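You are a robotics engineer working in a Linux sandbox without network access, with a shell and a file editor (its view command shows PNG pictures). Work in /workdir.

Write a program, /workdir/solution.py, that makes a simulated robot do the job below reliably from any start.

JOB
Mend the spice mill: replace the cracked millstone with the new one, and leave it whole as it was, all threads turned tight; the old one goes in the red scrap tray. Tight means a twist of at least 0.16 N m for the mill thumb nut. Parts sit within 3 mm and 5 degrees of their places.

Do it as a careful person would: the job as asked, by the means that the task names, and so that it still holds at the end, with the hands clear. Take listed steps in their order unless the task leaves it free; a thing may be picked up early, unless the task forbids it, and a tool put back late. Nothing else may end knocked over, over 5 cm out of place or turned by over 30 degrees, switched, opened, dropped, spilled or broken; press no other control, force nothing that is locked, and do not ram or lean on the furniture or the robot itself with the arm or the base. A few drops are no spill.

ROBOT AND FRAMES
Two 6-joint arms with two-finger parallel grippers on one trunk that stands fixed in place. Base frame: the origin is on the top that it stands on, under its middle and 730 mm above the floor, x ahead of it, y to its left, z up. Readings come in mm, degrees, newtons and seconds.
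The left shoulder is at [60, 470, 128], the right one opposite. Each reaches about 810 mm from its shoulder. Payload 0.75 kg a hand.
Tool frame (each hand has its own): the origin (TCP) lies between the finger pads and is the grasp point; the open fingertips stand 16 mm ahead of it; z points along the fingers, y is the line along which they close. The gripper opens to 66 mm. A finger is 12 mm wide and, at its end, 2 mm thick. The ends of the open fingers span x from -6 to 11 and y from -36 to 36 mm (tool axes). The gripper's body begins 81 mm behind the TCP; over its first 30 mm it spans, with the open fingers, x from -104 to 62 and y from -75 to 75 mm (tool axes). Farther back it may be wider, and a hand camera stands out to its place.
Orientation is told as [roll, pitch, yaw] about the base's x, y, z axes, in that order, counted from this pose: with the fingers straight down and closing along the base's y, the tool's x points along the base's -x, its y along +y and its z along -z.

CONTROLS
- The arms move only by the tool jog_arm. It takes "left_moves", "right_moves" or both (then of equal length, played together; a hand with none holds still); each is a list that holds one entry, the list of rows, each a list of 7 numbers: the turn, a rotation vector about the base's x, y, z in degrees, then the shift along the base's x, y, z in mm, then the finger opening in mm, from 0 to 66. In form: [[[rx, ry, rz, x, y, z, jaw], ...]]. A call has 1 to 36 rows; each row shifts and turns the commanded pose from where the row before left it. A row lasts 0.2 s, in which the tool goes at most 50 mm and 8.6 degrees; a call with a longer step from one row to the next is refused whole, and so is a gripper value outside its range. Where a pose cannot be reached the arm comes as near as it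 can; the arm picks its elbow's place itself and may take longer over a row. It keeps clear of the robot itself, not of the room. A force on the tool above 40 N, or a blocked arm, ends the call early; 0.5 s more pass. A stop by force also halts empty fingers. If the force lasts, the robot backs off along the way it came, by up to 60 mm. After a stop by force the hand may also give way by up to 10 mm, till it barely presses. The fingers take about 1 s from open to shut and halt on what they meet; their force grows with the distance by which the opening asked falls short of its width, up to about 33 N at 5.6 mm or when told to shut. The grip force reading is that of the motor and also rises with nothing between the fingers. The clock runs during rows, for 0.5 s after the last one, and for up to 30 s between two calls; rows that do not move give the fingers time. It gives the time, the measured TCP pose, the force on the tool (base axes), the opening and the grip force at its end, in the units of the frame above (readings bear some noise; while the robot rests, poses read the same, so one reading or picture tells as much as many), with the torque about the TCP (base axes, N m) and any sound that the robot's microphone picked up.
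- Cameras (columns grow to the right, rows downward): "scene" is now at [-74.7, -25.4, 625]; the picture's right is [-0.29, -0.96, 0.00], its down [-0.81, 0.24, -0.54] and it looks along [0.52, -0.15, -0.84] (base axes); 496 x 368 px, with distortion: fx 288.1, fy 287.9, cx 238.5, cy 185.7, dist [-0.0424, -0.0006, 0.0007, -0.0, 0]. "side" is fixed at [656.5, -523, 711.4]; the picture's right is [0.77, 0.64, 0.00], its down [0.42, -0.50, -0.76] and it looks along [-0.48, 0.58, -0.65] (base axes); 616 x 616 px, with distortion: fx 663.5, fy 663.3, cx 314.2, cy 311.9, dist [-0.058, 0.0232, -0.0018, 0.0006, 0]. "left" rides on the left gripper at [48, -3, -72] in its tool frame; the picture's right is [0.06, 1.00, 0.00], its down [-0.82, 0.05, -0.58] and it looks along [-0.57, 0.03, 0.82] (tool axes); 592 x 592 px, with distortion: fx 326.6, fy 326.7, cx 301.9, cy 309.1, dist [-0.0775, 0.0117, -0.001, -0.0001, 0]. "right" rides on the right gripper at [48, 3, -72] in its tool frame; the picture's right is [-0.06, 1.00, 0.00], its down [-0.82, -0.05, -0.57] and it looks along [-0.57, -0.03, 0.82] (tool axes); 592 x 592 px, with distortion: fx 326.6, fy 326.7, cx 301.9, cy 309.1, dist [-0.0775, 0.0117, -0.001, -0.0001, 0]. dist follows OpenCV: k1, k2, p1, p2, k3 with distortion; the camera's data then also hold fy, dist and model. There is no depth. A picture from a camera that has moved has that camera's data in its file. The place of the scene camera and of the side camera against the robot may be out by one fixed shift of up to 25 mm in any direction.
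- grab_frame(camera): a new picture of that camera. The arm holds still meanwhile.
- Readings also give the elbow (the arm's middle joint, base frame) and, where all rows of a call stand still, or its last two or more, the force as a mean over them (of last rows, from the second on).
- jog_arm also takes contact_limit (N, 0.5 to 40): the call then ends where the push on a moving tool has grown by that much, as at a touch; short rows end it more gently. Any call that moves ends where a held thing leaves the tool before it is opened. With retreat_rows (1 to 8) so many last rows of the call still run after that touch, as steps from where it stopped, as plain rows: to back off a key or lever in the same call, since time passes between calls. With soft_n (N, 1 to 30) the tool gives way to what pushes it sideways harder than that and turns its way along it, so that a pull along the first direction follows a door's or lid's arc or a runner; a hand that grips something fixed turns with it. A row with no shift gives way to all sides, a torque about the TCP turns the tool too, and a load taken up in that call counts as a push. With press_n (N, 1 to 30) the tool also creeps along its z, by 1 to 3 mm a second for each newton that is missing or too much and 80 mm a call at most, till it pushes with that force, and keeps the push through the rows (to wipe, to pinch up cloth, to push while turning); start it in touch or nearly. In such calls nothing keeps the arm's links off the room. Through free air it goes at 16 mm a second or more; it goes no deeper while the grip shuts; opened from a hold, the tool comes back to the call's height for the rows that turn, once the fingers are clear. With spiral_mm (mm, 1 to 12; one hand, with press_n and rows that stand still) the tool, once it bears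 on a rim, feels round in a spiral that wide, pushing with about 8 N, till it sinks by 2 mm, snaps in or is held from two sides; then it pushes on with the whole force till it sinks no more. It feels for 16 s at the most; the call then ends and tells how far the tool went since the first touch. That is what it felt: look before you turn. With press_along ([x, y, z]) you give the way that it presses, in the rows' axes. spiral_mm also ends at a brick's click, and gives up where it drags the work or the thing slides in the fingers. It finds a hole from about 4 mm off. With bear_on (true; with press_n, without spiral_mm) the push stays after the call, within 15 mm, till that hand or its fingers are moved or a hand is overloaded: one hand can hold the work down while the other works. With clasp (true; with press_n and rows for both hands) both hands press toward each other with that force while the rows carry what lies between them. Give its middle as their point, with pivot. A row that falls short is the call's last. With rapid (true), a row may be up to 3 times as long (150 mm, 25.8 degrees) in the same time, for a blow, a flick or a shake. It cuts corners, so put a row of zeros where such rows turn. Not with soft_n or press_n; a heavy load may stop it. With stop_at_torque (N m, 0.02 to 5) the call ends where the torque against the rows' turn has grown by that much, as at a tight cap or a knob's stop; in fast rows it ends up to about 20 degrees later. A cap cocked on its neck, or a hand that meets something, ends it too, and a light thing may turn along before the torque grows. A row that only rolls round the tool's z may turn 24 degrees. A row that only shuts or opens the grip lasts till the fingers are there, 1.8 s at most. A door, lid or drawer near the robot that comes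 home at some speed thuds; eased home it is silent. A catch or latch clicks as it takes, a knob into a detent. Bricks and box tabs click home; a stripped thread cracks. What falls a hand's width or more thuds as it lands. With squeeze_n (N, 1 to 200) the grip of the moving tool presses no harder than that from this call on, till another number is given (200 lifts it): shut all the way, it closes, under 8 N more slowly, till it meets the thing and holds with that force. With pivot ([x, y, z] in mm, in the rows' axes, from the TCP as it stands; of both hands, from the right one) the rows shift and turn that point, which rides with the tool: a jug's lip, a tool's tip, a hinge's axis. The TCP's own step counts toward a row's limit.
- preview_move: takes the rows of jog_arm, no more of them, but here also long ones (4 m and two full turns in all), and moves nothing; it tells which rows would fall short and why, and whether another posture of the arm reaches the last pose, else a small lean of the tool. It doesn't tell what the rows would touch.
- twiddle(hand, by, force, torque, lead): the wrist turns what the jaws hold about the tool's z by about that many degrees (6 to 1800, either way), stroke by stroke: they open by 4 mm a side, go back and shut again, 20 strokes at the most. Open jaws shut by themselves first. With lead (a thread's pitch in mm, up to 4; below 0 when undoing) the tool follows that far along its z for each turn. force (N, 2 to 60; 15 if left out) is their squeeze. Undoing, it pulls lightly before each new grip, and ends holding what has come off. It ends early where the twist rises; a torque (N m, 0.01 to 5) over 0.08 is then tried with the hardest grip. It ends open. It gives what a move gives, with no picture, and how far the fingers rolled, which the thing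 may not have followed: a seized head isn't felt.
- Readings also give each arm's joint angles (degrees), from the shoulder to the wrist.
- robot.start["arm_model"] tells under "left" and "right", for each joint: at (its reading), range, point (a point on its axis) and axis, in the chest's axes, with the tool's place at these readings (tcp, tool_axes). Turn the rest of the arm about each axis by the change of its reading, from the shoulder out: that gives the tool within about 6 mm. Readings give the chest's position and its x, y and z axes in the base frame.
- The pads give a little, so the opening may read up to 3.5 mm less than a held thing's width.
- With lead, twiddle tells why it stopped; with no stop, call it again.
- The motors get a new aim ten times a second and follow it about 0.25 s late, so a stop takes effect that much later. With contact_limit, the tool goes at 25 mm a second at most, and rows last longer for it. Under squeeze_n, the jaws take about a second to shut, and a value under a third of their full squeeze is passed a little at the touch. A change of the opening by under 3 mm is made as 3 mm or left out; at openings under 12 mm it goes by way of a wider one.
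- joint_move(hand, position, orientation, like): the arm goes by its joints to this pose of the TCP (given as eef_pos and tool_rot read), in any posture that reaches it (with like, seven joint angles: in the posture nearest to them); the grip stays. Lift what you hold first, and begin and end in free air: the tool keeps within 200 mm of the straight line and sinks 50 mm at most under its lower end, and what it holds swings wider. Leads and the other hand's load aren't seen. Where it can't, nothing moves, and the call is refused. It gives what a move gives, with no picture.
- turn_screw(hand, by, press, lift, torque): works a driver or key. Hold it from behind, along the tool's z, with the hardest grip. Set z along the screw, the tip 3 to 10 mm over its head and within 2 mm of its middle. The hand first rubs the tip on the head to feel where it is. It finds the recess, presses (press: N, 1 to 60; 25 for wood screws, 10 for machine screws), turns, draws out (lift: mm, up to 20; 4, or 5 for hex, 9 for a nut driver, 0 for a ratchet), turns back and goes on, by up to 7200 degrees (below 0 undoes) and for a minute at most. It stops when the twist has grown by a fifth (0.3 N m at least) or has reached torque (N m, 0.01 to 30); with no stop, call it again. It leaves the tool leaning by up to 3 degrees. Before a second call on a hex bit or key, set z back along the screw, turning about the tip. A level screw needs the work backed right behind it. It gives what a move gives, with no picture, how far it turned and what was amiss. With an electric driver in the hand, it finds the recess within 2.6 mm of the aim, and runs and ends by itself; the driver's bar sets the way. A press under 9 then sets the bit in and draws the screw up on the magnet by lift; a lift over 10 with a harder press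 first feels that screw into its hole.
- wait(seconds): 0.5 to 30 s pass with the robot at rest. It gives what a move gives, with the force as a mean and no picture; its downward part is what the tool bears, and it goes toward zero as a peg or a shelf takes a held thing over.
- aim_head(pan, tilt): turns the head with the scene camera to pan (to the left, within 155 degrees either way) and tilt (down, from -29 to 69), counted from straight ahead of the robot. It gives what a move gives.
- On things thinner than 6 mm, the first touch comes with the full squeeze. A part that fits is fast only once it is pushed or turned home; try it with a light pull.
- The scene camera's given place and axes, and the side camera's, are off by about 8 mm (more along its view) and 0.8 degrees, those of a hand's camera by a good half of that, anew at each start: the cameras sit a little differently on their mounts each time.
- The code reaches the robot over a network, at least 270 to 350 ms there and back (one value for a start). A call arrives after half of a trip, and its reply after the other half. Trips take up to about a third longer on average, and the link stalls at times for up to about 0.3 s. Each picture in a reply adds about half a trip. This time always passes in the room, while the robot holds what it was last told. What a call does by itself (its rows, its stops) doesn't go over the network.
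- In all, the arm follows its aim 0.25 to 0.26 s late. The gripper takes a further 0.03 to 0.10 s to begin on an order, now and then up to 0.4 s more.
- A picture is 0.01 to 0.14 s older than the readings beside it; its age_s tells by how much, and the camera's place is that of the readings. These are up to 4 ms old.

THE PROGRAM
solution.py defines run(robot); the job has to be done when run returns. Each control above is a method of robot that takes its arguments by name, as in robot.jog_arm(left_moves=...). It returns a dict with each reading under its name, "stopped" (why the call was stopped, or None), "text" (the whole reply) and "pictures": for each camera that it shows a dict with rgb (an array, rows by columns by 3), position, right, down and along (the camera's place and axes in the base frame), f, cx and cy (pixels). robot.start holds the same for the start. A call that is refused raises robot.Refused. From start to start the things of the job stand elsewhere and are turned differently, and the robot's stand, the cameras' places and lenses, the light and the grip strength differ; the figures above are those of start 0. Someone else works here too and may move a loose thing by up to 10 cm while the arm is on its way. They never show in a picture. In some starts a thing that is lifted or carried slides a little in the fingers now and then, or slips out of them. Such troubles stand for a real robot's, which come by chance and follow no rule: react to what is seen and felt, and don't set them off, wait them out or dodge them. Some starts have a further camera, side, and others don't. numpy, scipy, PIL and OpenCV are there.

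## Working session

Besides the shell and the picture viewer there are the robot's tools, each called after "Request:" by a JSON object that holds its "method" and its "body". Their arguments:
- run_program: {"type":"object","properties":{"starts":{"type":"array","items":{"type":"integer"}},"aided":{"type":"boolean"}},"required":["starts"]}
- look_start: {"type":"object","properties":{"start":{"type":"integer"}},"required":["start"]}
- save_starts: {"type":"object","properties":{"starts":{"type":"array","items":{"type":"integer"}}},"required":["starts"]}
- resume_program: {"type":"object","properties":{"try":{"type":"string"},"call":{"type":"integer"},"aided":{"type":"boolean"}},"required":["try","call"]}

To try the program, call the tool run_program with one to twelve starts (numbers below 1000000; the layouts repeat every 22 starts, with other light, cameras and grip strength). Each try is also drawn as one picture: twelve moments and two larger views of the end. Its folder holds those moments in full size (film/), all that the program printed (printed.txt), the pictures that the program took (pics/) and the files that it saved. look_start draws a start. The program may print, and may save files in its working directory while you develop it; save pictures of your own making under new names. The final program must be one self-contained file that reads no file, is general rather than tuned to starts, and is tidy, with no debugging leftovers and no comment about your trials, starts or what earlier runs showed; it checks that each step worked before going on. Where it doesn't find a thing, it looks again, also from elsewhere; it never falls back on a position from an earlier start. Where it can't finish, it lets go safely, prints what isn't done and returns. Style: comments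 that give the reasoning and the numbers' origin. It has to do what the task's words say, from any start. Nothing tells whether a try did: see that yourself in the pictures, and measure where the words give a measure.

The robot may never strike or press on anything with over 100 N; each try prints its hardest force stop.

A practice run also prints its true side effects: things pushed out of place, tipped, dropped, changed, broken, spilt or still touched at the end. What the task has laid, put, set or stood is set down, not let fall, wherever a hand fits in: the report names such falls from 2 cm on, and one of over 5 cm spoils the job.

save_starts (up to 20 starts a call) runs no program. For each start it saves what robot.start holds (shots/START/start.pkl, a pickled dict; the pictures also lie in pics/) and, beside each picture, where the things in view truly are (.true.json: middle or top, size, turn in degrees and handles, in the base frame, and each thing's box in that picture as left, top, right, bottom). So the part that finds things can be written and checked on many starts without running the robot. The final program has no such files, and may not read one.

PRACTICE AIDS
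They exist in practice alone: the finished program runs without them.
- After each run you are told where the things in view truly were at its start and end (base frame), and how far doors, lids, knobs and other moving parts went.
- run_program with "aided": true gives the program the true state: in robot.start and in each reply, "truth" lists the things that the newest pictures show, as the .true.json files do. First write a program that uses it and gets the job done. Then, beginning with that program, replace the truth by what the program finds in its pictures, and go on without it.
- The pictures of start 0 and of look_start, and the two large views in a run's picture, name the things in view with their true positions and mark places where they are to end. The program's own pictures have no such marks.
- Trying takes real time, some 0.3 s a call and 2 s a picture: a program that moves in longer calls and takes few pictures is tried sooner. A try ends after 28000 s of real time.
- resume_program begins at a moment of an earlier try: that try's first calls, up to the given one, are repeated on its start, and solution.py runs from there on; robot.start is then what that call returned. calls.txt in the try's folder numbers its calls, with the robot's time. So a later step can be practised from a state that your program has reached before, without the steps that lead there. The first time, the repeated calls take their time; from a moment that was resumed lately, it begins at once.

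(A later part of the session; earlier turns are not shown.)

Request:
{"method": "run_program", "body": {"starts": [3,4,5,8,10,11,13,15,16,17,18,19], "aided": true}}

```text
start 3: the program ran to its end; ended at 1656 s after 934 calls; force stops 0; side effects: none; picture: runs/025_start3/film.png
truly, at the start (base frame, mm): spice mill base middle [170.0, -5.0, 82.0], turned 70.0 degrees; new millstone middle [101.0, -271.0, 26.0], turned 33.0 degrees; drive sleeve middle [170.0, -5.0, 118.0], turned 70.0 degrees; mill hood middle [170.0, -5.0, 68.0], turned 70.0 degrees; mill hopper middle [170.0, -5.0, 110.0], turned 70.0 degrees; mill crank middle [181.0, 26.0, 157.0], turned 70.0 degrees; mill thumb nut middle [170.0, -5.0, 161.0], turned 70.0 degrees; cracked millstone middle [170.0, -5.0, 73.0], turned 70.0 degrees; scrap top [131.0, 218.0, 4.0], turned 119.0 degrees; red scrap tray middle [131.0, 218.0, 15.0], turned 119.0 degrees; millstone board middle [105.0, -170.0, 5.0], turned 90.0 degrees
truly, at the end (base frame, mm): spice mill base middle [170.0, -6.0, 82.0], turned 70.0 degrees; new millstone middle [169.0, -6.0, 73.0], turned 70.0 degrees; drive sleeve middle [169.0, -6.0, 118.0], turned 70.0 degrees; mill hood middle [170.0, -6.0, 68.0], turned 68.0 degrees; mill hopper middle [169.0, -6.0, 110.0], turned 70.0 degrees; mill crank middle [180.0, 25.0, 157.0], turned 69.0 degrees; mill thumb nut middle [170.0, -6.0, 161.0], turned -133.0 degrees; cracked millstone middle [131.0, 219.0, 25.0], turned 72.0 degrees; scrap top [131.0, 218.0, 4.0], turned 119.0 degrees
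Trouble: the mill is not in view
Trouble: the new millstone lies awkwardly
The mill is mended.

start 4: the program ran to its end; ended at 1400 s after 710 calls; force stops 0; side effects: none; picture: runs/025_start4/film.png
truly, at the start (base frame, mm): spice mill base middle [154.0, 3.0, 82.0], turned -116.0 degrees; new millstone middle [195.0, 282.0, 31.0], turned 170.0 degrees; drive sleeve middle [154.0, 3.0, 118.0], turned -116.0 degrees; mill hood middle [154.0, 3.0, 68.0], turned -116.0 degrees; mill hopper middle [154.0, 3.0, 110.0], turned -116.0 degrees; mill crank middle [140.0, -27.0, 157.0], turned -116.0 degrees; mill thumb nut middle [154.0, 3.0, 161.0], turned -116.0 degrees; cracked millstone middle [154.0, 3.0, 73.0], turned -116.0 degrees; scrap top [84.0, -222.0, 4.0], turned -61.0 degrees; leaflet middle [466.0, -46.0, 133.0], turned -103.0 degrees; red scrap tray middle [84.0, -222.0, 15.0], turned -61.0 degrees; millstone board middle [148.0, 260.0, 5.0], turned -95.0 degrees
truly, at the end (base frame, mm): spice mill base middle [154.0, 3.0, 82.0], turned -116.0 degrees; new millstone middle [154.0, 3.0, 73.0], turned 125.0 degrees; drive sleeve middle [95.0, -190.0, 14.0], turned -84.0 degrees; mill hood middle [314.0, 273.0, 34.0], turned -75.0 degrees; mill hopper middle [93.0, 136.0, 18.0], turned -121.0 degrees; mill crank middle [276.0, 191.0, 19.0], turned -52.0 degrees; mill thumb nut middle [220.0, 133.0, 8.0], turned -87.0 degrees; cracked millstone middle [68.0, -278.0, 25.0], turned -131.0 degrees; scrap top [73.0, -260.0, 4.0], turned -80.0 degrees
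Trouble: let go on purpose
Trouble: the fingers did not close on the drive sleeve
Trouble: the fingers did not close on the drive sleeve
Trouble: the fingers did not close on the drive sleeve
Trouble: the fingers did not close on the drive sleeve
Trouble: the fingers did not close on the drive sleeve
Trouble: the fingers did not close on the drive sleeve
Trouble: the drive sleeve has moved
Giving up.
Not done: fit the drive sleeve; fit the mill hood; fit the mill hopper; fit the mill crank; turn the thumb nut tight; check the crank

start 5: the program ran to its end; ended at 1096 s after 666 calls; force stops 0; side effects: ml hood is still touched; picture: runs/025_start5/film.png
truly, at the start (base frame, mm): spice mill base middle [176.0, -47.0, 82.0], turned 97.0 degrees; new millstone middle [197.0, -257.0, 31.0], turned 36.0 degrees; drive sleeve middle [176.0, -47.0, 118.0], turned 97.0 degrees; mill hood middle [176.0, -47.0, 68.0], turned 97.0 degrees; mill hopper middle [176.0, -47.0, 110.0], turned 97.0 degrees; mill crank middle [171.0, -14.0, 157.0], turned 98.0 degrees; mill thumb nut middle [176.0, -47.0, 161.0], turned 97.0 degrees; cracked millstone middle [176.0, -47.0, 73.0], turned 97.0 degrees; scrap top [152.0, 193.0, 4.0], turned 62.0 degrees; red scrap tray middle [152.0, 193.0, 15.0], turned 62.0 degrees; millstone board middle [153.0, -234.0, 5.0], turned 88.0 degrees
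truly, at the end (base frame, mm): spice mill base middle [175.0, -47.0, 82.0], turned 97.0 degrees; new millstone middle [175.0, -46.0, 73.0], turned 40.0 degrees; drive sleeve middle [175.0, -46.0, 118.0], turned 100.0 degrees; mill hood middle [-80.0, -143.0, 312.0], turned 135.0 degrees; mill hopper middle [-98.0, -286.0, 18.0], turned 153.0 degrees; mill crank middle [-38.0, -234.0, 19.0], turned 111.0 degrees; mill thumb nut middle [26.0, -178.0, 8.0], turned 116.0 degrees; cracked millstone middle [151.0, 194.0, 25.0], turned 94.0 degrees; scrap top [152.0, 193.0, 4.0], turned 62.0 degrees; leaflet middle [-240.0, -20.0, 133.0], turned 74.0 degrees; millstone board middle [153.0, -234.0, 5.0], turned 88.0 degrees
Trouble: the arm does not reach there
Trouble: the arm does not reach there
Trouble: the arm does not reach there
Trouble: the arm does not reach there
Trouble: stopped in row 2 (right hand): the arm was blocked (hand on the robot's body); the commanded pose is now the measured one
Trouble: the arm does not reach there
Trouble: the arm does not reach there
Trouble: the arm does not reach there
Giving up.
Trouble: the arm does not reach there
Trouble: the arm does not reach there
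Trouble: the arm does not reach there
Not done: fit the mill hood; fit the mill hopper; fit the mill crank; turn the thumb nut tight; check the crank; take the hands away

start 8: the program ran to its end; ended at 1961 s after 1086 calls; force stops 0; side effects: none; picture: runs/025_start8/film.png
truly, at the start (base frame, mm): spice mill base middle [131.0, -19.0, 82.0], turned -92.0 degrees; new millstone middle [111.0, 209.0, 31.0], turned 39.0 degrees; drive sleeve middle [131.0, -20.0, 118.0], turned -92.0 degrees; mill hood middle [131.0, -19.0, 68.0], turned -92.0 degrees; mill hopper middle [131.0, -19.0, 110.0], turned -92.0 degrees; mill crank middle [130.0, -53.0, 157.0], turned -91.0 degrees; mill thumb nut middle [131.0, -19.0, 161.0], turned -92.0 degrees; cracked millstone middle [131.0, -19.0, 73.0], turned -92.0 degrees; scrap top [161.0, -228.0, 4.0], turned -109.0 degrees; red scrap tray middle [161.0, -228.0, 15.0], turned -109.0 degrees
truly, at the end (base frame, mm): spice mill base middle [131.0, -20.0, 82.0], turned -92.0 degrees; new millstone middle [131.0, -19.0, 73.0], turned 28.0 degrees; drive sleeve middle [131.0, -19.0, 118.0], turned -91.0 degrees; mill hood middle [130.0, -18.0, 68.0], turned -93.0 degrees; mill hopper middle [130.0, -19.0, 110.0], turned -93.0 degrees; mill crank middle [130.0, -53.0, 156.0], turned -91.0 degrees; mill thumb nut middle [131.0, -20.0, 165.0], turned -125.0 degrees; cracked millstone middle [154.0, -239.0, 25.0], turned -98.0 degrees; scrap top [154.0, -238.0, 4.0], turned -108.0 degrees; red scrap tray middle [154.0, -238.0, 15.0], turned -108.0 degrees; millstone board middle [105.0, 262.0, 5.0], turned -112.0 degrees; leaflet middle [485.0, 14.0, 133.0], turned -107.0 degrees
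Trouble: the mill thumb nut has moved
Trouble: the mill thumb nut is not where it was left
Trouble: let go on purpose
Trouble: the fingers have met something
^^^^^^^^^^^^^^^^^^^^^^
  File "solution.py", line 844, in step
    self.play([self.aim + bound * turning + change * (row + 1) / rows for row in range(rows)])
    ~~~~~~~~~^^^^^^^^^^^^^^^^^^^^^^^^^^^^^^^^^^^^^^^^^^^^^^^^^^^^^^^^^^^^^^^^^^^^^^^^^^^^^^^^^
  File "solution.py", line 782, in play
    self.note(self.robot.jog_arm(**{self.side + '_moves': [rows[first:first + 36]]}, **options))
              ~~~~~~~~~~~~~~~~~~^^^^^^^^^^^^^^^^^^^^^^^^^^^^^^^^^^^^^^^^^^^^^^^^^^^^^^^^^^^^^^^
  File "solution.py", line 2092, in g
    if s.last['clock']>SIM_CAP or time.time()-s.t0>WALL_CAP: raise Overtime()
                                                             ^^^^^^^^^^^^^^^^
<run_path>.Overtime

start 10: the program ran to its end; ended at 2215 s after 757 calls; force stops 0; side effects: none; picture: runs/025_start10/film.png
truly, at the start (base frame, mm): spice mill base middle [171.0, -23.0, 82.0], turned -91.0 degrees; new millstone middle [201.0, 196.0, 28.0], turned -94.0 degrees; drive sleeve middle [171.0, -23.0, 118.0], turned -91.0 degrees; mill hood middle [171.0, -23.0, 68.0], turned -91.0 degrees; mill hopper middle [171.0, -23.0, 110.0], turned -91.0 degrees; mill crank middle [170.0, -56.0, 157.0], turned -91.0 degrees; mill thumb nut middle [171.0, -23.0, 161.0], turned -91.0 degrees; cracked millstone middle [171.0, -23.0, 73.0], turned -91.0 degrees; scrap top [92.0, -226.0, 4.0], turned -106.0 degrees; leaflet middle [472.0, -80.0, 133.0], turned -73.0 degrees; red scrap tray middle [92.0, -226.0, 15.0], turned -106.0 degrees
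truly, at the end (base frame, mm): spice mill base middle [171.0, -23.0, 82.0], turned -91.0 degrees; new millstone middle [170.0, -22.0, 73.0], turned -89.0 degrees; drive sleeve middle [283.0, -127.0, 33.0], turned -112.0 degrees; mill hood middle [350.0, -462.0, 34.0], turned -166.0 degrees; mill hopper middle [291.0, -351.0, 18.0], turned -140.0 degrees; mill crank middle [295.0, -291.0, 19.0], turned 10.0 degrees; mill thumb nut middle [252.0, -197.0, 8.0], turned -89.0 degrees; cracked millstone middle [93.0, -227.0, 25.0], turned -82.0 degrees; scrap top [92.0, -226.0, 4.0], turned -106.0 degrees; red scrap tray middle [92.0, -226.0, 15.0], turned -106.0 degrees; leaflet middle [472.0, -80.0, 133.0], turned -73.0 degrees
Trouble: the drive sleeve lies awkwardly
Trouble: the drive sleeve is not to be found
Trouble: the arm does not reach there
Trouble: the drive sleeve is not to be found
                                                        ~~^^^^^^^^^^^^^^^^
  File "solution.py", line 806, in go
    return self.play(self.way_to(raised(goal, self.sag(goal)), pace))
           ~~~~~~~~~^^^^^^^^^^^^^^^^^^^^^^^^^^^^^^^^^^^^^^^^^^^^^^^^^
  File "solution.py", line 782, in play
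    self.note(self.robot.jog_arm(**{self.side + '_moves': [rows[first:first + 36]]}, **options))
              ~~~~~~~~~~~~~~~~~~^^^^^^^^^^^^^^^^^^^^^^^^^^^^^^^^^^^^^^^^^^^^^^^^^^^^^^^^^^^^^^^
  File "solution.py", line 2092, in g
    if s.last['clock']>SIM_CAP or time.time()-s.t0>WALL_CAP: raise Overtime()
                                                             ^^^^^^^^^^^^^^^^
<run_path>.Overtime

start 11: the program ran to its end; ended at 690 s after 281 calls; force stops 0; side effects: none; picture: runs/025_start11/film.png
truly, at the start (base frame, mm): spice mill base middle [176.0, -13.0, 82.0], turned 102.0 degrees; new millstone middle [27.0, -199.0, 31.0], turned -59.0 degrees; drive sleeve middle [176.0, -13.0, 118.0], turned 102.0 degrees; mill hood middle [176.0, -13.0, 68.0], turned 102.0 degrees; mill hopper middle [176.0, -13.0, 110.0], turned 102.0 degrees; mill crank middle [170.0, 19.0, 157.0], turned 102.0 degrees; mill thumb nut middle [176.0, -13.0, 161.0], turned 102.0 degrees; cracked millstone middle [176.0, -13.0, 73.0], turned 102.0 degrees; scrap top [124.0, 192.0, 4.0], turned 51.0 degrees; red scrap tray middle [124.0, 192.0, 15.0], turned 51.0 degrees; millstone board middle [39.0, -246.0, 5.0], turned 67.0 degrees
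truly, at the end (base frame, mm): spice mill base middle [176.0, -13.0, 82.0], turned 102.0 degrees; new millstone middle [27.0, -199.0, 31.0], turned -59.0 degrees; drive sleeve middle [176.0, -13.0, 118.0], turned 103.0 degrees; mill hood middle [176.0, -13.0, 68.0], turned 102.0 degrees; mill hopper middle [176.0, -13.0, 110.0], turned 102.0 degrees; mill crank middle [169.0, 20.0, 156.0], turned 103.0 degrees; mill thumb nut middle [-31.0, 218.0, 8.0], turned 82.0 degrees; cracked millstone middle [176.0, -13.0, 73.0], turned 102.0 degrees; scrap top [124.0, 192.0, 4.0], turned 51.0 degrees
Trouble: the mill crank has moved
Trouble: the arm does not reach there
Trouble: the arm does not reach there
Trouble: the arm does not reach there
Trouble: the arm does not reach there
Trouble: the arm does not reach there
Trouble: the arm does not reach there
Trouble: the arm does not reach there
Giving up.
Not done: take off the mill crank; take off the mill hopper; take off the mill hood; take off the drive sleeve; put the cracked millstone in the scrap tray; fit the new millstone; fit the drive sleeve; fit the mill hood; fit the mill hopper; fit the mill crank; turn the thumb nut tight; check the crank

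start 13: the program ran to its end; ended at 1969 s after 1044 calls; force stops 0; side effects: none; picture: runs/025_start13/film.png
truly, at the start (base frame, mm): spice mill base middle [362.0, -104.0, 82.0], turned 38.0 degrees; new millstone middle [87.0, -178.0, 31.0], turned -50.0 degrees; drive sleeve middle [362.0, -104.0, 118.0], turned 38.0 degrees; mill hood middle [362.0, -104.0, 68.0], turned 38.0 degrees; mill hopper middle [362.0, -104.0, 110.0], turned 38.0 degrees; mill crank middle [388.0, -83.0, 157.0], turned 38.0 degrees; mill thumb nut middle [362.0, -104.0, 161.0], turned 38.0 degrees; cracked millstone middle [362.0, -104.0, 73.0], turned 38.0 degrees; scrap top [526.0, 108.0, 4.0], turned 43.0 degrees; millstone board middle [140.0, -133.0, 5.0], turned 69.0 degrees; leaflet middle [157.0, 266.0, 133.0], turned 34.0 degrees
truly, at the end (base frame, mm): spice mill base middle [360.0, -106.0, 82.0], turned 38.0 degrees; new millstone middle [360.0, -106.0, 73.0], turned -81.0 degrees; drive sleeve middle [360.0, -106.0, 118.0], turned 39.0 degrees; mill hood middle [359.0, -107.0, 68.0], turned 40.0 degrees; mill hopper middle [359.0, -107.0, 110.0], turned -64.0 degrees; mill crank middle [387.0, -84.0, 156.0], turned 39.0 degrees; mill thumb nut middle [246.0, -196.0, 8.0], turned 69.0 degrees; cracked millstone middle [517.0, 85.0, 25.0], turned 16.0 degrees; scrap top [526.0, 108.0, 4.0], turned 43.0 degrees; millstone board middle [139.0, -133.0, 5.0], turned 69.0 degrees; red scrap tray middle [526.0, 108.0, 15.0], turned 43.0 degrees; leaflet middle [157.0, 266.0, 133.0], turned 34.0 degrees
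Trouble: stopped in row 3 (right hand): the held thing left the tool; the commanded pose is now the measured one
Trouble: stopped in row 10 (right hand): the held thing left the tool; the commanded pose is now the measured one
Trouble: the mill hopper is not in the hand
Trouble: stopped in row 9 (right hand): the held thing left the tool; the commanded pose is now the measured one
Trouble: stopped in row 9 (right hand): the held thing left the tool; the commanded pose is now the measured one
^^^^^^^^^^^^^^^^^^^^^^
  File "solution.py", line 844, in step
    self.play([self.aim + bound * turning + change * (row + 1) / rows for row in range(rows)])
    ~~~~~~~~~^^^^^^^^^^^^^^^^^^^^^^^^^^^^^^^^^^^^^^^^^^^^^^^^^^^^^^^^^^^^^^^^^^^^^^^^^^^^^^^^^
  File "solution.py", line 782, in play
    self.note(self.robot.jog_arm(**{self.side + '_moves': [rows[first:first + 36]]}, **options))
              ~~~~~~~~~~~~~~~~~~^^^^^^^^^^^^^^^^^^^^^^^^^^^^^^^^^^^^^^^^^^^^^^^^^^^^^^^^^^^^^^^
  File "solution.py", line 2092, in g
    if s.last['clock']>SIM_CAP or time.time()-s.t0>WALL_CAP: raise Overtime()
                                                             ^^^^^^^^^^^^^^^^
<run_path>.Overtime

start 15: the program ran to its end; ended at 1764 s after 1017 calls; force stops 0; side effects: none; picture: runs/025_start15/film.png
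truly, at the start (base frame, mm): spice mill base middle [185.0, -27.0, 82.0], turned 64.0 degrees; new millstone middle [17.0, -136.0, 26.0], turned 8.0 degrees; drive sleeve middle [185.0, -27.0, 118.0], turned 64.0 degrees; mill hood middle [185.0, -27.0, 68.0], turned 64.0 degrees; mill hopper middle [185.0, -27.0, 110.0], turned 64.0 degrees; mill crank middle [199.0, 3.0, 157.0], turned 64.0 degrees; mill thumb nut middle [185.0, -27.0, 161.0], turned 64.0 degrees; cracked millstone middle [185.0, -27.0, 73.0], turned 64.0 degrees; scrap top [106.0, 187.0, 4.0], turned 107.0 degrees; red scrap tray middle [106.0, 187.0, 15.0], turned 107.0 degrees; millstone board middle [108.0, -218.0, 5.0], turned 94.0 degrees
truly, at the end (base frame, mm): spice mill base middle [184.0, -27.0, 82.0], turned 64.0 degrees; new millstone middle [184.0, -27.0, 73.0], turned 66.0 degrees; drive sleeve middle [184.0, -28.0, 118.0], turned 66.0 degrees; mill hood middle [183.0, -26.0, 68.0], turned 64.0 degrees; mill hopper middle [182.0, -27.0, 110.0], turned 64.0 degrees; mill crank middle [197.0, 2.0, 157.0], turned 65.0 degrees; mill thumb nut middle [184.0, -27.0, 161.0], turned -123.0 degrees; cracked millstone middle [109.0, 187.0, 25.0], turned 57.0 degrees; scrap top [106.0, 187.0, 4.0], turned 107.0 degrees
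Trouble: the new millstone lies awkwardly
Trouble: stopped in row 20 (right hand): the held thing left the tool; the commanded pose is now the measured one
Trouble: the new millstone has moved
The mill is mended.

start 16: the program ran to its end; ended at 1957 s after 1085 calls; force stops 0; side effects: ml nut is still touched; picture: runs/025_start16/film.png
truly, at the start (base frame, mm): spice mill base middle [146.0, -33.0, 82.0], turned 85.0 degrees; new millstone middle [83.0, -185.0, 27.0], turned -83.0 degrees; drive sleeve middle [146.0, -33.0, 118.0], turned 85.0 degrees; mill hood middle [146.0, -33.0, 68.0], turned 85.0 degrees; mill hopper middle [146.0, -33.0, 110.0], turned 85.0 degrees; mill crank middle [149.0, 0.0, 157.0], turned 85.0 degrees; mill thumb nut middle [146.0, -33.0, 161.0], turned 85.0 degrees; cracked millstone middle [146.0, -33.0, 73.0], turned 85.0 degrees; scrap top [134.0, 161.0, 4.0], turned 102.0 degrees; red scrap tray middle [134.0, 161.0, 15.0], turned 102.0 degrees; millstone board middle [105.0, -270.0, 5.0], turned 90.0 degrees
truly, at the end (base frame, mm): spice mill base middle [146.0, -34.0, 82.0], turned 85.0 degrees; new millstone middle [146.0, -34.0, 73.0], turned -35.0 degrees; drive sleeve middle [146.0, -34.0, 118.0], turned 86.0 degrees; mill hood middle [145.0, -34.0, 68.0], turned 85.0 degrees; mill hopper middle [145.0, -34.0, 110.0], turned 85.0 degrees; mill crank middle [148.0, -2.0, 157.0], turned 86.0 degrees; mill thumb nut middle [146.0, -34.0, 161.0], turned -87.0 degrees; cracked millstone middle [132.0, 162.0, 25.0], turned 87.0 degrees; scrap top [134.0, 161.0, 4.0], turned 102.0 degrees; red scrap tray middle [134.0, 161.0, 15.0], turned 102.0 degrees; millstone board middle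 [105.0, -270.0, 5.0], turned 90.0 degrees; leaflet middle [-219.0, 20.0, 133.0], turned 98.0 degrees
Trouble: the new millstone lies awkwardly
Trouble: let go on purpose
ile "solution.py", line 827, in roll
    self.play([self.aim + [0, 0, 0, 0, 0, share * angle] for share in eased(abs(angle) / pace)], **options)
    ~~~~~~~~~^^^^^^^^^^^^^^^^^^^^^^^^^^^^^^^^^^^^^^^^^^^^^^^^^^^^^^^^^^^^^^^^^^^^^^^^^^^^^^^^^^^^^^^^^^^^^^
  File "solution.py", line 782, in play
    self.note(self.robot.jog_arm(**{self.side + '_moves': [rows[first:first + 36]]}, **options))
              ~~~~~~~~~~~~~~~~~~^^^^^^^^^^^^^^^^^^^^^^^^^^^^^^^^^^^^^^^^^^^^^^^^^^^^^^^^^^^^^^^
  File "solution.py", line 2092, in g
    if s.last['clock']>SIM_CAP or time.time()-s.t0>WALL_CAP: raise Overtime()
                                                             ^^^^^^^^^^^^^^^^
<run_path>.Overtime

start 17: the program ran to its end; ended at 1886 s after 1026 calls; force stops 0; side effects: ml nut is still touched; picture: runs/025_start17/film.png
truly, at the start (base frame, mm): spice mill base middle [165.0, -7.0, 82.0], turned -126.0 degrees; new millstone middle [211.0, 316.0, 27.0], turned 28.0 degrees; drive sleeve middle [165.0, -7.0, 118.0], turned -126.0 degrees; mill hood middle [165.0, -7.0, 68.0], turned -126.0 degrees; mill hopper middle [165.0, -7.0, 110.0], turned -126.0 degrees; mill crank middle [146.0, -34.0, 157.0], turned -126.0 degrees; mill thumb nut middle [165.0, -7.0, 161.0], turned -126.0 degrees; cracked millstone middle [165.0, -7.0, 73.0], turned -126.0 degrees; scrap top [86.0, -209.0, 4.0], turned -91.0 degrees; leaflet middle [472.0, -23.0, 133.0], turned -77.0 degrees; red scrap tray middle [86.0, -209.0, 15.0], turned -91.0 degrees; millstone board middle [144.0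, 245.0, 5.0], turned -104.0 degrees
truly, at the end (base frame, mm): spice mill base middle [165.0, -9.0, 82.0], turned -126.0 degrees; new millstone middle [165.0, -9.0, 73.0], turned -4.0 degrees; drive sleeve middle [165.0, -9.0, 118.0], turned -124.0 degrees; mill hood middle [165.0, -10.0, 68.0], turned -126.0 degrees; mill hopper middle [165.0, -11.0, 110.0], turned -66.0 degrees; mill crank middle [147.0, -36.0, 157.0], turned -124.0 degrees; mill thumb nut middle [165.0, -9.0, 161.0], turned 81.0 degrees; cracked millstone middle [88.0, -209.0, 25.0], turned -114.0 degrees; scrap top [86.0, -209.0, 4.0], turned -91.0 degrees; red scrap tray middle [86.0, -209.0, 15.0], turned -91.0 degrees; millstone board middle [144.0, 245.0, 5.0], turned -104.0 degrees; leaflet middle [472.0, -23.0, 133.0], turned -77.0 degrees
Trouble: the new millstone lies awkwardly
Trouble: the mill hopper lies awkwardly
Trouble: the arm does not reach there
Trouble: let go on purpose
ile "solution.py", line 827, in roll
    self.play([self.aim + [0, 0, 0, 0, 0, share * angle] for share in eased(abs(angle) / pace)], **options)
    ~~~~~~~~~^^^^^^^^^^^^^^^^^^^^^^^^^^^^^^^^^^^^^^^^^^^^^^^^^^^^^^^^^^^^^^^^^^^^^^^^^^^^^^^^^^^^^^^^^^^^^^
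  File "solution.py", line 782, in play
    self.note(self.robot.jog_arm(**{self.side + '_moves': [rows[first:first + 36]]}, **options))
              ~~~~~~~~~~~~~~~~~~^^^^^^^^^^^^^^^^^^^^^^^^^^^^^^^^^^^^^^^^^^^^^^^^^^^^^^^^^^^^^^^
  File "solution.py", line 2092, in g
    if s.last['clock']>SIM_CAP or time.time()-s.t0>WALL_CAP: raise Overtime()
                                                             ^^^^^^^^^^^^^^^^
<run_path>.Overtime

start 18: the program ran to its end; ended at 1474 s after 866 calls; force stops 0; side effects: none; picture: runs/025_start18/film.png
truly, at the start (base frame, mm): spice mill base middle [170.0, -83.0, 82.0], turned 75.0 degrees; new millstone middle [154.0, -245.0, 31.0], turned 146.0 degrees; drive sleeve middle [170.0, -83.0, 118.0], turned 75.0 degrees; mill hood middle [170.0, -83.0, 68.0], turned 75.0 degrees; mill hopper middle [170.0, -83.0, 110.0], turned 75.0 degrees; mill crank middle [179.0, -50.0, 157.0], turned 76.0 degrees; mill thumb nut middle [170.0, -83.0, 161.0], turned 75.0 degrees; cracked millstone middle [170.0, -83.0, 73.0], turned 75.0 degrees; scrap top [173.0, 192.0, 4.0], turned 53.0 degrees; red scrap tray middle [173.0, 192.0, 15.0], turned 53.0 degrees; millstone board middle [108.0, -283.0, 5.0], turned 108.0 degrees
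truly, at the end (base frame, mm): spice mill base middle [170.0, -82.0, 82.0], turned 76.0 degrees; new millstone middle [169.0, -82.0, 73.0], turned 136.0 degrees; drive sleeve middle [169.0, -82.0, 118.0], turned 75.0 degrees; mill hood middle [169.0, -81.0, 68.0], turned 78.0 degrees; mill hopper middle [169.0, -81.0, 110.0], turned 83.0 degrees; mill crank middle [178.0, -51.0, 157.0], turned 74.0 degrees; mill thumb nut middle [170.0, -82.0, 161.0], turned -99.0 degrees; cracked millstone middle [175.0, 191.0, 25.0], turned 87.0 degrees; scrap top [173.0, 192.0, 4.0], turned 53.0 degrees
Trouble: let go on purpose
The mill is mended.

start 19: the program ran to its end; ended at 2133 s after 1151 calls; force stops 0; side effects: none; picture: runs/025_start19/film.png
truly, at the start (base frame, mm): spice mill base middle [149.0, 67.0, 82.0], turned 116.0 degrees; new millstone middle [132.0, -238.0, 31.0], turned -154.0 degrees; drive sleeve middle [149.0, 67.0, 118.0], turned 116.0 degrees; mill hood middle [149.0, 67.0, 68.0], turned 116.0 degrees; mill hopper middle [149.0, 67.0, 110.0], turned 116.0 degrees; mill crank middle [134.0, 97.0, 157.0], turned 116.0 degrees; mill thumb nut middle [149.0, 67.0, 161.0], turned 116.0 degrees; cracked millstone middle [149.0, 67.0, 73.0], turned 116.0 degrees; scrap top [179.0, 277.0, 4.0], turned 75.0 degrees; red scrap tray middle [179.0, 277.0, 15.0], turned 75.0 degrees
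truly, at the end (base frame, mm): spice mill base middle [149.0, 67.0, 82.0], turned 116.0 degrees; new millstone middle [-52.0, -252.0, 21.0], turned 43.0 degrees; drive sleeve middle [239.0, -49.0, 33.0], turned 95.0 degrees; mill hood middle [225.0, -163.0, 34.0], turned 97.0 degrees; mill hopper middle [144.0, -79.0, 18.0], turned 113.0 degrees; mill crank middle [-16.0, 245.0, 19.0], turned -132.0 degrees; mill thumb nut middle [47.0, 171.0, 8.0], turned 107.0 degrees; cracked millstone middle [179.0, 277.0, 25.0], turned 136.0 degrees; scrap top [179.0, 277.0, 4.0], turned 75.0 degrees; millstone board middle [85.0, -214.0, 5.0], turned 91.0 degrees; leaflet middle [-221.0, -46.0, 133.0], turned 74.0 degrees; red scrap tray middle [179.0, 277.0, 15.0], turned 75.0 degrees
Trouble: the new millstone lies awkwardly
Trouble: the new millstone has moved
Trouble: the new millstone cannot be stood up
Trouble: the new millstone cannot be stood up
.py", line 1299, in close
    hand.set_jaw(0, squeeze_n=squeeze or part.squeeze)
    ~~~~~~~~~~~~^^^^^^^^^^^^^^^^^^^^^^^^^^^^^^^^^^^^^^
  File "solution.py", line 891, in set_jaw
    self.play([self.aim], **options)
    ~~~~~~~~~^^^^^^^^^^^^^^^^^^^^^^^
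  File "solution.py", line 782, in play
    self.note(self.robot.jog_arm(**{self.side + '_moves': [rows[first:first + 36]]}, **options))
              ~~~~~~~~~~~~~~~~~~^^^^^^^^^^^^^^^^^^^^^^^^^^^^^^^^^^^^^^^^^^^^^^^^^^^^^^^^^^^^^^^
  File "solution.py", line 2092, in g
    if s.last['clock']>SIM_CAP or time.time()-s.t0>WALL_CAP: raise Overtime()
                                                             ^^^^^^^^^^^^^^^^
<run_path>.Overtime
```

```bash
cd /workdir && for s in 3 4 5 8 10 11 13 15 16 17 18 19; do echo "== $s"; grep -E "handy|TROUBLE|DROP|WALL| spot " runs/025_start$s/out.txt | cut -c1-170 | head -40; done
```

```text
== 3
[10 25s] TROUBLE the mill is not in view
[29 92s]  spot left [  0. 190.   0.] 57.94 1368.2
[129 318s]  spot left [-40. 265.   0.] 68.92 1506.34
[173 392s]  spot left [250. 135.   0.] 59.92 1246.49
[225 482s]  spot right [ 245. -180.    0.] 71.97 1383.69
[289 589s]  spot right [ 210. -280.    0.] 59.92 1386.93
[414 779s]  handy new millstone 7.61 0 False 0
[414 779s] TROUBLE the new millstone lies awkwardly
[427 810s]  spot right [ -15. -250.    0.] 64.94 1523.06
[478 885s]  handy new millstone 0.5 0 True 0
[480 891s]  handy new millstone 0.59 0 True 0
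[551 986s]  handy drive sleeve 0.62 0 True 0
[622 1080s]  handy mill hood 0.7 0 True 0
[696 1190s]  handy mill hopper 0.52 0 True 0
[756 1302s]  handy mill crank 2.93 0 True 0
[813 1393s]  handy mill thumb nut 3.35 0 True 0
[934 1655s] WALL 8754.01 in calls 8509.48 cpu 235.91
== 4
[21 63s]  spot left [220. 145.   0.] 58.94 1085.48
[116 282s]  spot left [275. 205.   0.] 66.98 1161.72
[160 350s]  spot left [ 95. 150.   0.] 55.0 1192.09
[211 428s]  spot left [315. 285.   0.] 71.97 1276.73
[266 511s]  spot right [ 195. -125.    0.] 59.92 1236.79
[393 709s]  handy new millstone 0.34 0 True 0
[469 818s]  handy drive sleeve 0.08 0 True 0
[492 850s] DROP drive sleeve 140.1
[492 850s] TROUBLE let go on purpose
[505 876s]  handy drive sleeve 91.89 0 True 25.18
[508 889s]  spot right [ 195. -125.    0.] 57.95 1157.72
[523 920s] TROUBLE the fingers did not close on the drive sleeve
[535 947s]  handy drive sleeve 91.98 1 True 41.95
[538 962s]  spot right [ 185. -130.    0.] 57.94 1152.29
[552 989s] TROUBLE the fingers did not close on the drive sleeve
[569 1047s]  handy drive sleeve 92.31 2 True 40.86
[572 1061s]  spot right [ 185. -130.    0.] 57.94 1152.29
[587 1093s] TROUBLE the fingers did not close on the drive sleeve
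[599 1123s]  handy drive sleeve 92.13 3 True 41.65
[602 1138s]  spot right [ 185. -130.    0.] 59.92 1150.43
[616 1165s] TROUBLE the fingers did not close on the drive sleeve
[629 1193s]  handy drive sleeve 92.33 4 True 43.13
[632 1208s]  spot right [ 185. -130.    0.] 59.98 1150.43
[647 1239s] TROUBLE the fingers did not close on the drive sleeve
[660 1272s]  handy drive sleeve 92.35 5 True 42.99
[663 1287s]  spot right [ 185. -130.    0.] 59.98 1150.43
[677 1314s] TROUBLE the fingers did not close on the drive sleeve
[690 1345s]  handy drive sleeve 92.07 6 True 42.85
[693 1360s]  spot right [ 185. -130.    0.] 60.95 1150.43
[701 1379s] TROUBLE the drive sleeve has moved
[710 1400s] WALL 6111.62 in calls 5880.26 cpu 211.13
== 5
[21 61s]  spot right [  25. -170.    0.] 58.94 1134.97
[122 285s]  spot right [ -40. -230.    0.] 66.98 1262.01
[166 358s]  spot right [-100. -280.    0.] 62.95 1352.22
[217 440s]  spot right [-100. -125.    0.] 71.94 1642.0
[272 529s]  spot left [250.  85.   0.] 57.94 1475.91
[400 734s]  handy new millstone 0.23 0 True 0
[471 840s]  handy drive sleeve 0.04 0 True 0
[546 954s]  handy mill hood 0.47 0 True 0
[569 988s] TROUBLE the arm does not reach there
[579 1002s] TROUBLE the arm does not reach there
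[587 1012s] TROUBLE the arm does not reach there
[595 1022s] TROUBLE the arm does not reach there
[605 1034s] TROUBLE stopped in row 2 (right hand): the arm was blocked (hand on the robot's body); the commanded pose is now the measured one
[616 1047s] TROUBLE the arm does not reach there
[628 1061s] TROUBLE the arm does not reach there
[637 1072s] TROUBLE the arm does not reach there
[657 1095s] WALL 5384.15 in calls 5285.11 cpu 86.55
== 8
[18 59s]  spot right [  50. -155.    0.] 61.92 1262.12
[109 269s]  spot right [ 295. -350.    0.] 68.92 1381.09
[152 336s]  spot left [185. 125.   0.] 61.92 1226.4
[212 443s]  spot left [280. 200.   0.] 73.98 1239.83
[268 528s]  spot left [270.  65.   0.] 58.94 1260.18
[389 717s]  handy new millstone 0.06 0 True 0
[457 807s]  handy drive sleeve 1.8 0 True 0
[524 894s]  handy mill hood 0.48 0 True 0
[591 986s]  handy mill hopper 0.49 0 True 0
[653 1091s]  handy mill crank 1.54 0 True 0
[705 1172s]  handy mill thumb nut 1.72 0 True 0
[711 1180s] TROUBLE the mill thumb nut has moved
[719 1190s] TROUBLE the mill thumb nut is not where it was left
[750 1286s]  handy mill thumb nut 1.38 1 True 34.44
[753 1299s]  spot right [  50. -165.    0.] 58.94 1270.06
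[800 1383s]  handy mill thumb nut 0.98 0 True 0
[802 1390s]  handy mill thumb nut 1.3 0 True 0
[823 1421s] DROP mill thumb nut 150.04
[823 1421s] TROUBLE let go on purpose
[844 1476s]  handy mill thumb nut 179.41 0 True 25.13
[847 1487s]  spot right [  50. -155.    0.] 61.92 1266.87
[860 1510s] TROUBLE the fingers have met something
[875 1540s]  handy mill thumb nut 179.01 1 True 24.63
[878 1552s]  spot right [  50. -155.    0.] 57.95 1268.27
[927 1640s]  handy mill thumb nut 91.57 0 True 68.47
[930 1654s]  spot right [ 285. -340.    0.] 57.94 1374.82
[978 1740s]  handy mill thumb nut 90.18 0 True 48.52
[981 1751s]  spot right [  50. -155.    0.] 57.95 1268.27
[1031 1840s]  handy mill thumb nut 0.52 0 True 0
[1033 1847s]  handy mill thumb nut 1.12 0 True 0
    if s.last['clock']>SIM_CAP or time.time()-s.t0>WALL_CAP: raise Overtime()
[1086 1961s] WALL 10001.91 in calls 9696.99 cpu 287.84
== 10
[18 60s]  spot right [ 260. -185.    0.] 60.0 1140.86
[109 272s]  spot right [ 295. -265.    0.] 68.92 1264.78
[153 343s]  spot right [ 300. -340.    0.] 57.94 1375.75
[204 420s]  spot right [ 360. -450.    0.] 76.89 1471.74
[258 499s]  spot right [ 290. -115.    0.] 59.92 1573.78
[386 701s]  handy new millstone 10.68 0 True 0
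[460 807s]  handy drive sleeve 0.29 0 True 14.0
[460 807s] TROUBLE the drive sleeve lies awkwardly
[555 1234s] TROUBLE the drive sleeve is not to be found
[630 1594s] TROUBLE the arm does not reach there
[716 2014s] TROUBLE the drive sleeve is not to be found
    if s.last['clock']>SIM_CAP or time.time()-s.t0>WALL_CAP: raise Overtime()
[755 2215s] WALL 9830.48 in calls 8924.72 cpu 858.86
== 11
[21 60s]  spot left [-25. 245.   0.] 59.92 1364.97
[114 280s]  spot left [-95. 295.   0.] 67.95 1494.43
[120 292s] TROUBLE the mill crank has moved
[130 310s]  spot left [-95. 295.   0.] 67.95 1494.26
[140 340s] TROUBLE the arm does not reach there
[152 365s]  spot left [-95. 295.   0.] 67.95 1494.26
[162 395s] TROUBLE the arm does not reach there
[174 420s]  spot left [-95. 295.   0.] 67.95 1494.26
[184 450s] TROUBLE the arm does not reach there
[196 475s]  spot left [-95. 295.   0.] 67.95 1494.26
[206 505s] TROUBLE the arm does not reach there
[218 529s]  spot left [-95. 295.   0.] 67.95 1494.26
[228 559s] TROUBLE the arm does not reach there
[239 582s]  spot left [-95. 295.   0.] 67.95 1494.26
[249 613s] TROUBLE the arm does not reach there
[260 635s]  spot left [-95. 295.   0.] 67.95 1494.26
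[270 665s] TROUBLE the arm does not reach there
[281 690s] WALL 3358.07 in calls 3312.28 cpu 44.57
== 13
[18 59s]  spot right [ 255. -200.    0.] 58.94 1160.84
[115 280s]  spot right [245. -30.   0.] 66.98 1227.98
[161 351s]  spot right [175. -10.   0.] 59.92 1295.16
[213 431s]  spot right [ -30. -160.    0.] 81.97 1381.92
[234 466s] TROUBLE stopped in row 3 (right hand): the held thing left the tool; the commanded pose is now the measured one
[247 497s]  spot right [ -30. -160.    0.] 81.97 1381.34
[302 588s]  spot right [ 210. -265.    0.] 57.94 1358.37
[422 771s]  handy new millstone 0.38 0 True 0
[493 871s]  handy drive sleeve 0.15 0 True 0
[563 969s]  handy mill hood 0.43 0 True 0
[633 1070s]  handy mill hopper 0.32 0 True 0
[652 1099s] TROUBLE stopped in row 10 (right hand): the held thing left the tool; the commanded pose is now the measured one
[665 1136s]  handy mill hopper 178.27 0 True 0
[668 1155s]  spot right [ 210. -265.    0.] 57.94 1355.45
[690 1188s] TROUBLE the mill hopper is not in the hand
[703 1240s]  handy mill hopper 167.16 0 True 0
[706 1255s]  spot right [ 210. -265.    0.] 57.94 1355.45
[730 1308s] TROUBLE stopped in row 9 (right hand): the held thing left the tool; the commanded pose is now the measured one
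[750 1397s]  handy mill hopper 59.19 0 True 50.23
[753 1412s]  spot right [175. -10.   0.] 59.98 1294.86
[805 1510s]  handy mill hopper 59.65 0 True 0
[808 1527s]  spot right [ 210. -265.    0.] 57.94 1355.45
[857 1624s]  handy mill hopper 0.37 0 True 0
[859 1636s]  handy mill hopper 0.45 0 True 0
[919 1725s]  handy mill crank 1.37 0 True 0
[936 1752s] TROUBLE stopped in row 9 (right hand): the held thing left the tool; the commanded pose is now the measured one
[947 1783s]  handy mill crank 1.76 0 True 35.03
[950 1797s]  spot right [  -5. -165.    0.] 70.0 1364.67
[1001 1892s]  handy mill crank 0.14 0 True 0
[1003 1900s]  handy mill crank 0.5 0 True 0
    if s.last['clock']>SIM_CAP or time.time()-s.t0>WALL_CAP: raise Overtime()
[1044 1969s] WALL 10016.54 in calls 9594.18 cpu 389.34
== 15
[21 59s]  spot right [ 240. -180.    0.] 60.0 1129.43
[120 276s]  spot right [ 255. -265.    0.] 70.0 1318.8
[164 344s]  spot right [ 255. -350.    0.] 58.94 1464.19
[208 413s]  spot left [245. 290.   0.] 72.91 1638.61
[271 520s]  spot left [265.  95.   0.] 59.92 1407.37
[392 698s]  handy new millstone 8.23 0 True 21.88
[392 698s] TROUBLE the new millstone lies awkwardly
[405 733s]  spot right [ 260. -460.    0.] 65.0 1905.42
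[431 775s] TROUBLE stopped in row 20 (right hand): the held thing left the tool; the commanded pose is now the measured one
[444 811s]  spot right [ -15. -180.    0.] 64.92 1907.74
[450 822s] TROUBLE the new millstone has moved
[463 852s]  spot right [ 230. -355.    0.] 60.0 1771.97
[513 931s]  handy new millstone 0.51 0 True 10.78
[516 942s]  spot right [ 260. -460.    0.] 64.92 1905.42
[565 1017s]  handy new millstone 0.53 0 True 0
[567 1024s]  handy new millstone 0.55 0 True 0
[644 1143s]  handy drive sleeve 0.17 0 True 0
[711 1230s]  handy mill hood 0.26 0 True 0
[784 1341s]  handy mill hopper 0.05 0 True 0
[846 1429s]  handy mill crank 0.86 0 True 0
[899 1505s]  handy mill thumb nut 5.93 0 True 0
[1017 1764s] WALL 8968.65 in calls 8727.5 cpu 234.1
== 16
[21 62s]  spot right [ 220. -145.    0.] 59.98 1104.66
[119 279s]  spot right [ 250. -225.    0.] 69.92 1312.9
[163 347s]  spot right [ 235. -315.    0.] 60.98 1424.14
[214 423s]  spot right [ -30. -260.    0.] 75.0 1617.19
[270 511s]  spot right [ 275. -110.    0.] 49.97 1563.47
[398 719s]  handy new millstone 9.79 0 True 20.98
[398 719s] TROUBLE the new millstone lies awkwardly
[411 748s]  spot right [ 255. -425.    0.] 65.0 1944.69
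[463 834s]  handy new millstone 0.49 0 True 0
[465 841s]  handy new millstone 0.5 0 True 0
[535 935s]  handy drive sleeve 0.32 0 True 0
[601 1022s]  handy mill hood 0.43 0 True 0
[669 1117s]  handy mill hopper 0.29 0 True 0
[725 1197s]  handy mill crank 0.89 0 True 0
[745 1228s] DROP mill crank 95.11
[745 1228s] TROUBLE let go on purpose
[769 1319s]  handy mill crank 99.37 0 True 72.11
[772 1334s]  spot right [ 250. -225.    0.] 69.92 1312.48
[829 1430s]  handy mill crank 89.54 0 True 16.12
[832 1445s]  spot right [ 250. -340.    0.] 70.0 1500.74
[883 1540s]  handy mill crank 89.31 0 True 18.57
[886 1554s]  spot right [ 245. -230.    0.] 66.97 1308.08
[936 1649s]  handy mill crank 0.59 0 True 0
[938 1658s]  handy mill crank 2.2 0 True 0
[989 1738s]  handy mill thumb nut 6.85 0 True 0
    if s.last['clock']>SIM_CAP or time.time()-s.t0>WALL_CAP: raise Overtime()
[1085 1957s] WALL 10014.75 in calls 9691.51 cpu 311.91
== 17
[21 63s]  spot right [ 225. -155.    0.] 58.94 1107.68
[118 280s]  spot right [ 280. -225.    0.] 67.95 1209.53
[165 361s]  spot left [100. 120.   0.] 58.94 1272.16
[225 468s]  spot right [ 305. -315.    0.] 71.94 1421.46
[282 555s]  spot right [ 365. -440.    0.] 58.94 1461.95
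[399 736s]  handy new millstone 9.58 0 False 0
[399 736s] TROUBLE the new millstone lies awkwardly
[412 766s]  spot left [230. 120.   0.] 63.97 1477.0
[464 842s]  handy new millstone 0.21 0 True 0
[466 849s]  handy new millstone 0.22 0 True 0
[539 956s]  handy drive sleeve 0.36 0 True 0
[607 1048s]  handy mill hood 0.36 0 True 0
[680 1158s]  handy mill hopper 0.4 0 True 18.51
[680 1158s] TROUBLE the mill hopper lies awkwardly
[709 1275s]  spot left [110. 120.   0.] 56.97 1305.58
[735 1316s] TROUBLE the arm does not reach there
[742 1323s]  spot left [220. 120.   0.] 57.94 1428.18
[770 1376s]  handy mill hopper 0.35 0 True 0
[772 1385s]  handy mill hopper 0.25 0 True 0
[794 1419s] DROP mill hopper 132.09
[794 1419s] TROUBLE let go on purpose
[805 1446s]  handy mill hopper 0.22 0 True 0
[807 1455s]  handy mill hopper 0.2 0 True 0
[872 1565s]  handy mill crank 0.36 0 True 0
[929 1667s]  handy mill thumb nut 6.73 0 True 0
    if s.last['clock']>SIM_CAP or time.time()-s.t0>WALL_CAP: raise Overtime()
[1026 1886s] WALL 10011.93 in calls 9708.12 cpu 295.34
== 18
[21 63s]  spot right [  35. -165.    0.] 59.92 970.86
[112 272s]  spot right [ -40. -220.    0.] 68.92 1211.48
[157 341s]  spot right [ 255. -225.    0.] 57.94 1117.6
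[207 416s]  spot right [ 250. -340.    0.] 65.98 1458.0
[262 496s]  spot left [230.  35.   0.] 60.95 1547.75
[391 698s]  handy new millstone 0.33 0 True 4.47
[465 804s]  handy drive sleeve 0.04 0 True 0
[539 909s]  handy mill hood 0.06 0 True 0
[560 941s] DROP mill hood 187.43
[560 941s] TROUBLE let go on purpose
[570 966s]  handy mill hood 0.12 0 True 0
[572 977s]  handy mill hood 0.06 0 True 0
[638 1069s]  handy mill hopper 0.54 0 True 0
[695 1149s]  handy mill crank 0.39 0 True 0
[745 1221s]  handy mill thumb nut 0.98 0 True 0
[866 1474s] WALL 7510.47 in calls 7342.82 cpu 162.92
== 19
[21 56s]  spot left [ 45. 160.   0.] 63.0 1033.51
[120 286s]  spot left [ -5. 230.   0.] 67.95 1177.03
[164 365s]  spot right [145. -90.   0.] 66.97 1334.49
[224 483s]  spot right [ 225. -175.    0.] 73.98 1369.06
[280 571s]  spot right [240. -60.   0.] 59.92 1403.79
[403 769s]  handy new millstone 0.16 0 False 0
[403 769s] TROUBLE the new millstone lies awkwardly
[416 802s]  spot right [ 240. -300.    0.] 64.92 1629.27
[466 879s]  handy new millstone 0.38 0 False 0
[469 890s]  spot right [ -50. -265.    0.] 65.0 2000.28
[519 971s]  handy new millstone 0.15 0 False 0
[522 986s]  spot right [ 215. -300.    0.] 67.95 1566.37
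[571 1067s]  handy new millstone 0.28 0 False 0
[574 1078s]  spot right [ -50. -265.    0.] 65.0 2000.28
[580 1089s] TROUBLE the new millstone has moved
[590 1114s]  handy new millstone 0.47 1 False 0
[593 1125s]  spot right [ 215. -295.    0.] 61.97 1618.67
[642 1204s]  handy new millstone 0.34 0 False 0
[645 1215s]  spot right [ -50. -265.    0.] 65.0 2000.28
[696 1297s]  handy new millstone 0.09 0 False 0
[699 1312s]  spot right [ 215. -300.    0.] 67.95 1566.37
[748 1394s]  handy new millstone 0.29 0 False 0
[751 1406s]  spot right [ -50. -265.    0.] 65.0 2000.28
[801 1488s]  handy new millstone 0.08 0 False 0
[804 1503s]  spot right [ 215. -300.    0.] 67.95 1566.37
[849 1572s] TROUBLE the new millstone cannot be stood up
[859 1593s]  handy new millstone 0.29 0 False 0
[862 1606s]  spot right [ -50. -265.    0.] 65.0 2000.28
[913 1691s]  handy new millstone 0.13 0 False 0
[916 1706s]  spot right [ 215. -300.    0.] 67.95 1566.37
[965 1789s]  handy new millstone 0.29 0 False 0
[968 1801s]  spot right [ -50. -265.    0.] 65.0 2000.28
[1019 1886s]  handy new millstone 0.04 0 False 0
[1022 1901s]  spot right [ 215. -300.    0.] 67.95 1566.37
[1071 1985s]  handy new millstone 0.33 0 False 0
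[1074 1997s]  spot right [ -50. -265.    0.] 65.0 2000.28
[1120 2066s] TROUBLE the new millstone cannot be stood up
[1130 2088s]  handy new millstone 0.11 0 False 0
[1133 2103s]  spot right [ 215. -300.    0.] 67.95 1566.37
    if s.last['clock']>SIM_CAP or time.time()-s.t0>WALL_CAP: raise Overtime()
```

```bash
cd /workdir && cat tmp/v.sh; sh tmp/v.sh 025_start11 105 165 | cut -c1-230
```

```text
# usage: v.sh run from to [drop-regex] [width]
awk -v a=$2 -v b=$3 '{n=substr($1,2)+0} n>=a && n<=b' runs/$1/out.txt | grep -Ev "fingers \[|${4:-XXXX}" | sed -E 's/np\.float64\(([^)]*)\)/\1/g; s/([0-9]\.[0-9][0-9])[0-9]+/\1/g; s/^\[([0-9]+) [0-9]+s\]/\1/; s/\.0,/,/g; s/ +/ /g; s/\[ /[/g; s/ \]/]/g; s/(^|[ [-])0\.([0-9])/\1.\2/g; s/-0\.([] ])/0\1/g; s/([0-9])\.([] ])/\1\2/g; s/mill thumb nut/nut/; s/part (mill|drive|new|cracked) /part /; s/load (mill|drive|new|cracked) /load /' | cut -c1-${5:-150}
106 opened [-.1 .1 0 .1 .2 -.1] T[-31,218,8,82,0]
107 rise 3.0 [.4 .6 -2.9 .3 -.2 .4] [-1 0 -1]
108 rise 6.0 [1.2 2.5 -4.5 .6 -.3 .5] [-1 -1 -2]
109 rise 10 [1.4 3.2 -3.7 .6 -.3 .2] [0 0 -2]
111 part nut [-32.8 215.7 -1.3] [-.4 0 .5 -1.7 -.2 -.1] .9 73 T[-31,218,8,82,0]
114 spot left [-95 295 0] 67.95 1494.43
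114 TAKE OFF mill crank 0
119 approach [-1.7 -.2 -.3 .4 -.1 -.1]
120 mill [.3 -.3 -.2 0 0 .2] .72 770 T[176,-13,82,102,0]
120 part crank [173.9 -15.3 140.3] [.2 -.5 0 -3.2 .1 1] .9 166 T[169,20,156,103,6]
120 TROUBLE the mill crank has moved
123 rise 3.0 [.3 -.6 .8 -.1 -.1 0] [-1 3 -1]
124 rise 6.0 [.2 .2 -1.1 0 0 0] [-1 4 -1]
125 rise 10.0 [.3 -.4 1.5 -.2 -.1 0] [-1 5 -2]
126 rise 15.0 [0 .7 1.6 -.1 0 0] [-2 4 -2]
127 rise 20 [-.2 -.2 2 -.3 0 0] [-1 5 -1]
130 spot left [-95 295 0] 67.95 1494.26
130 TAKE OFF mill crank 0
131 SHORT [-7.1 -12.2 -8.2 -.9 -.3 2.8]
133 SHORT [-7.3 -11.6 -2.2 -1.9 -.6 2.8]
135 SHORT [-7.5 -10.4 2.5 -2.7 -.9 2.8]
140 TROUBLE the arm does not reach there
143 rise 3.0 [-.4 .4 -.5 0 0 -.1] [-2 4 -2]
144 rise 6.0 [-.2 -.3 1.4 -.2 -.1 0] [-1 6 -2]
145 rise 10.0 [-.4 .1 .4 -.2 -.1 -.1] [-1 4 -2]
146 rise 15.0 [-.1 -.2 .2 .4 .1 0] [-1 6 -2]
147 rise 20 [-.4 .4 -1 .5 .1 0] [-1 4 -2]
152 spot left [-95 295 0] 67.95 1494.26
152 TAKE OFF mill crank 0
153 SHORT [-7 -12.9 -7.2 -1.1 -.2 2.8]
155 SHORT [-7.3 -12.1 -1.3 -1.8 -.5 2.8]
157 SHORT [-7.3 -11.5 3.2 -2.6 -.7 2.8]
162 TROUBLE the arm does not reach there
165 rise 3.0 [-1 -.2 -.3 -.2 .2 -.4] [0 2 -2]
```

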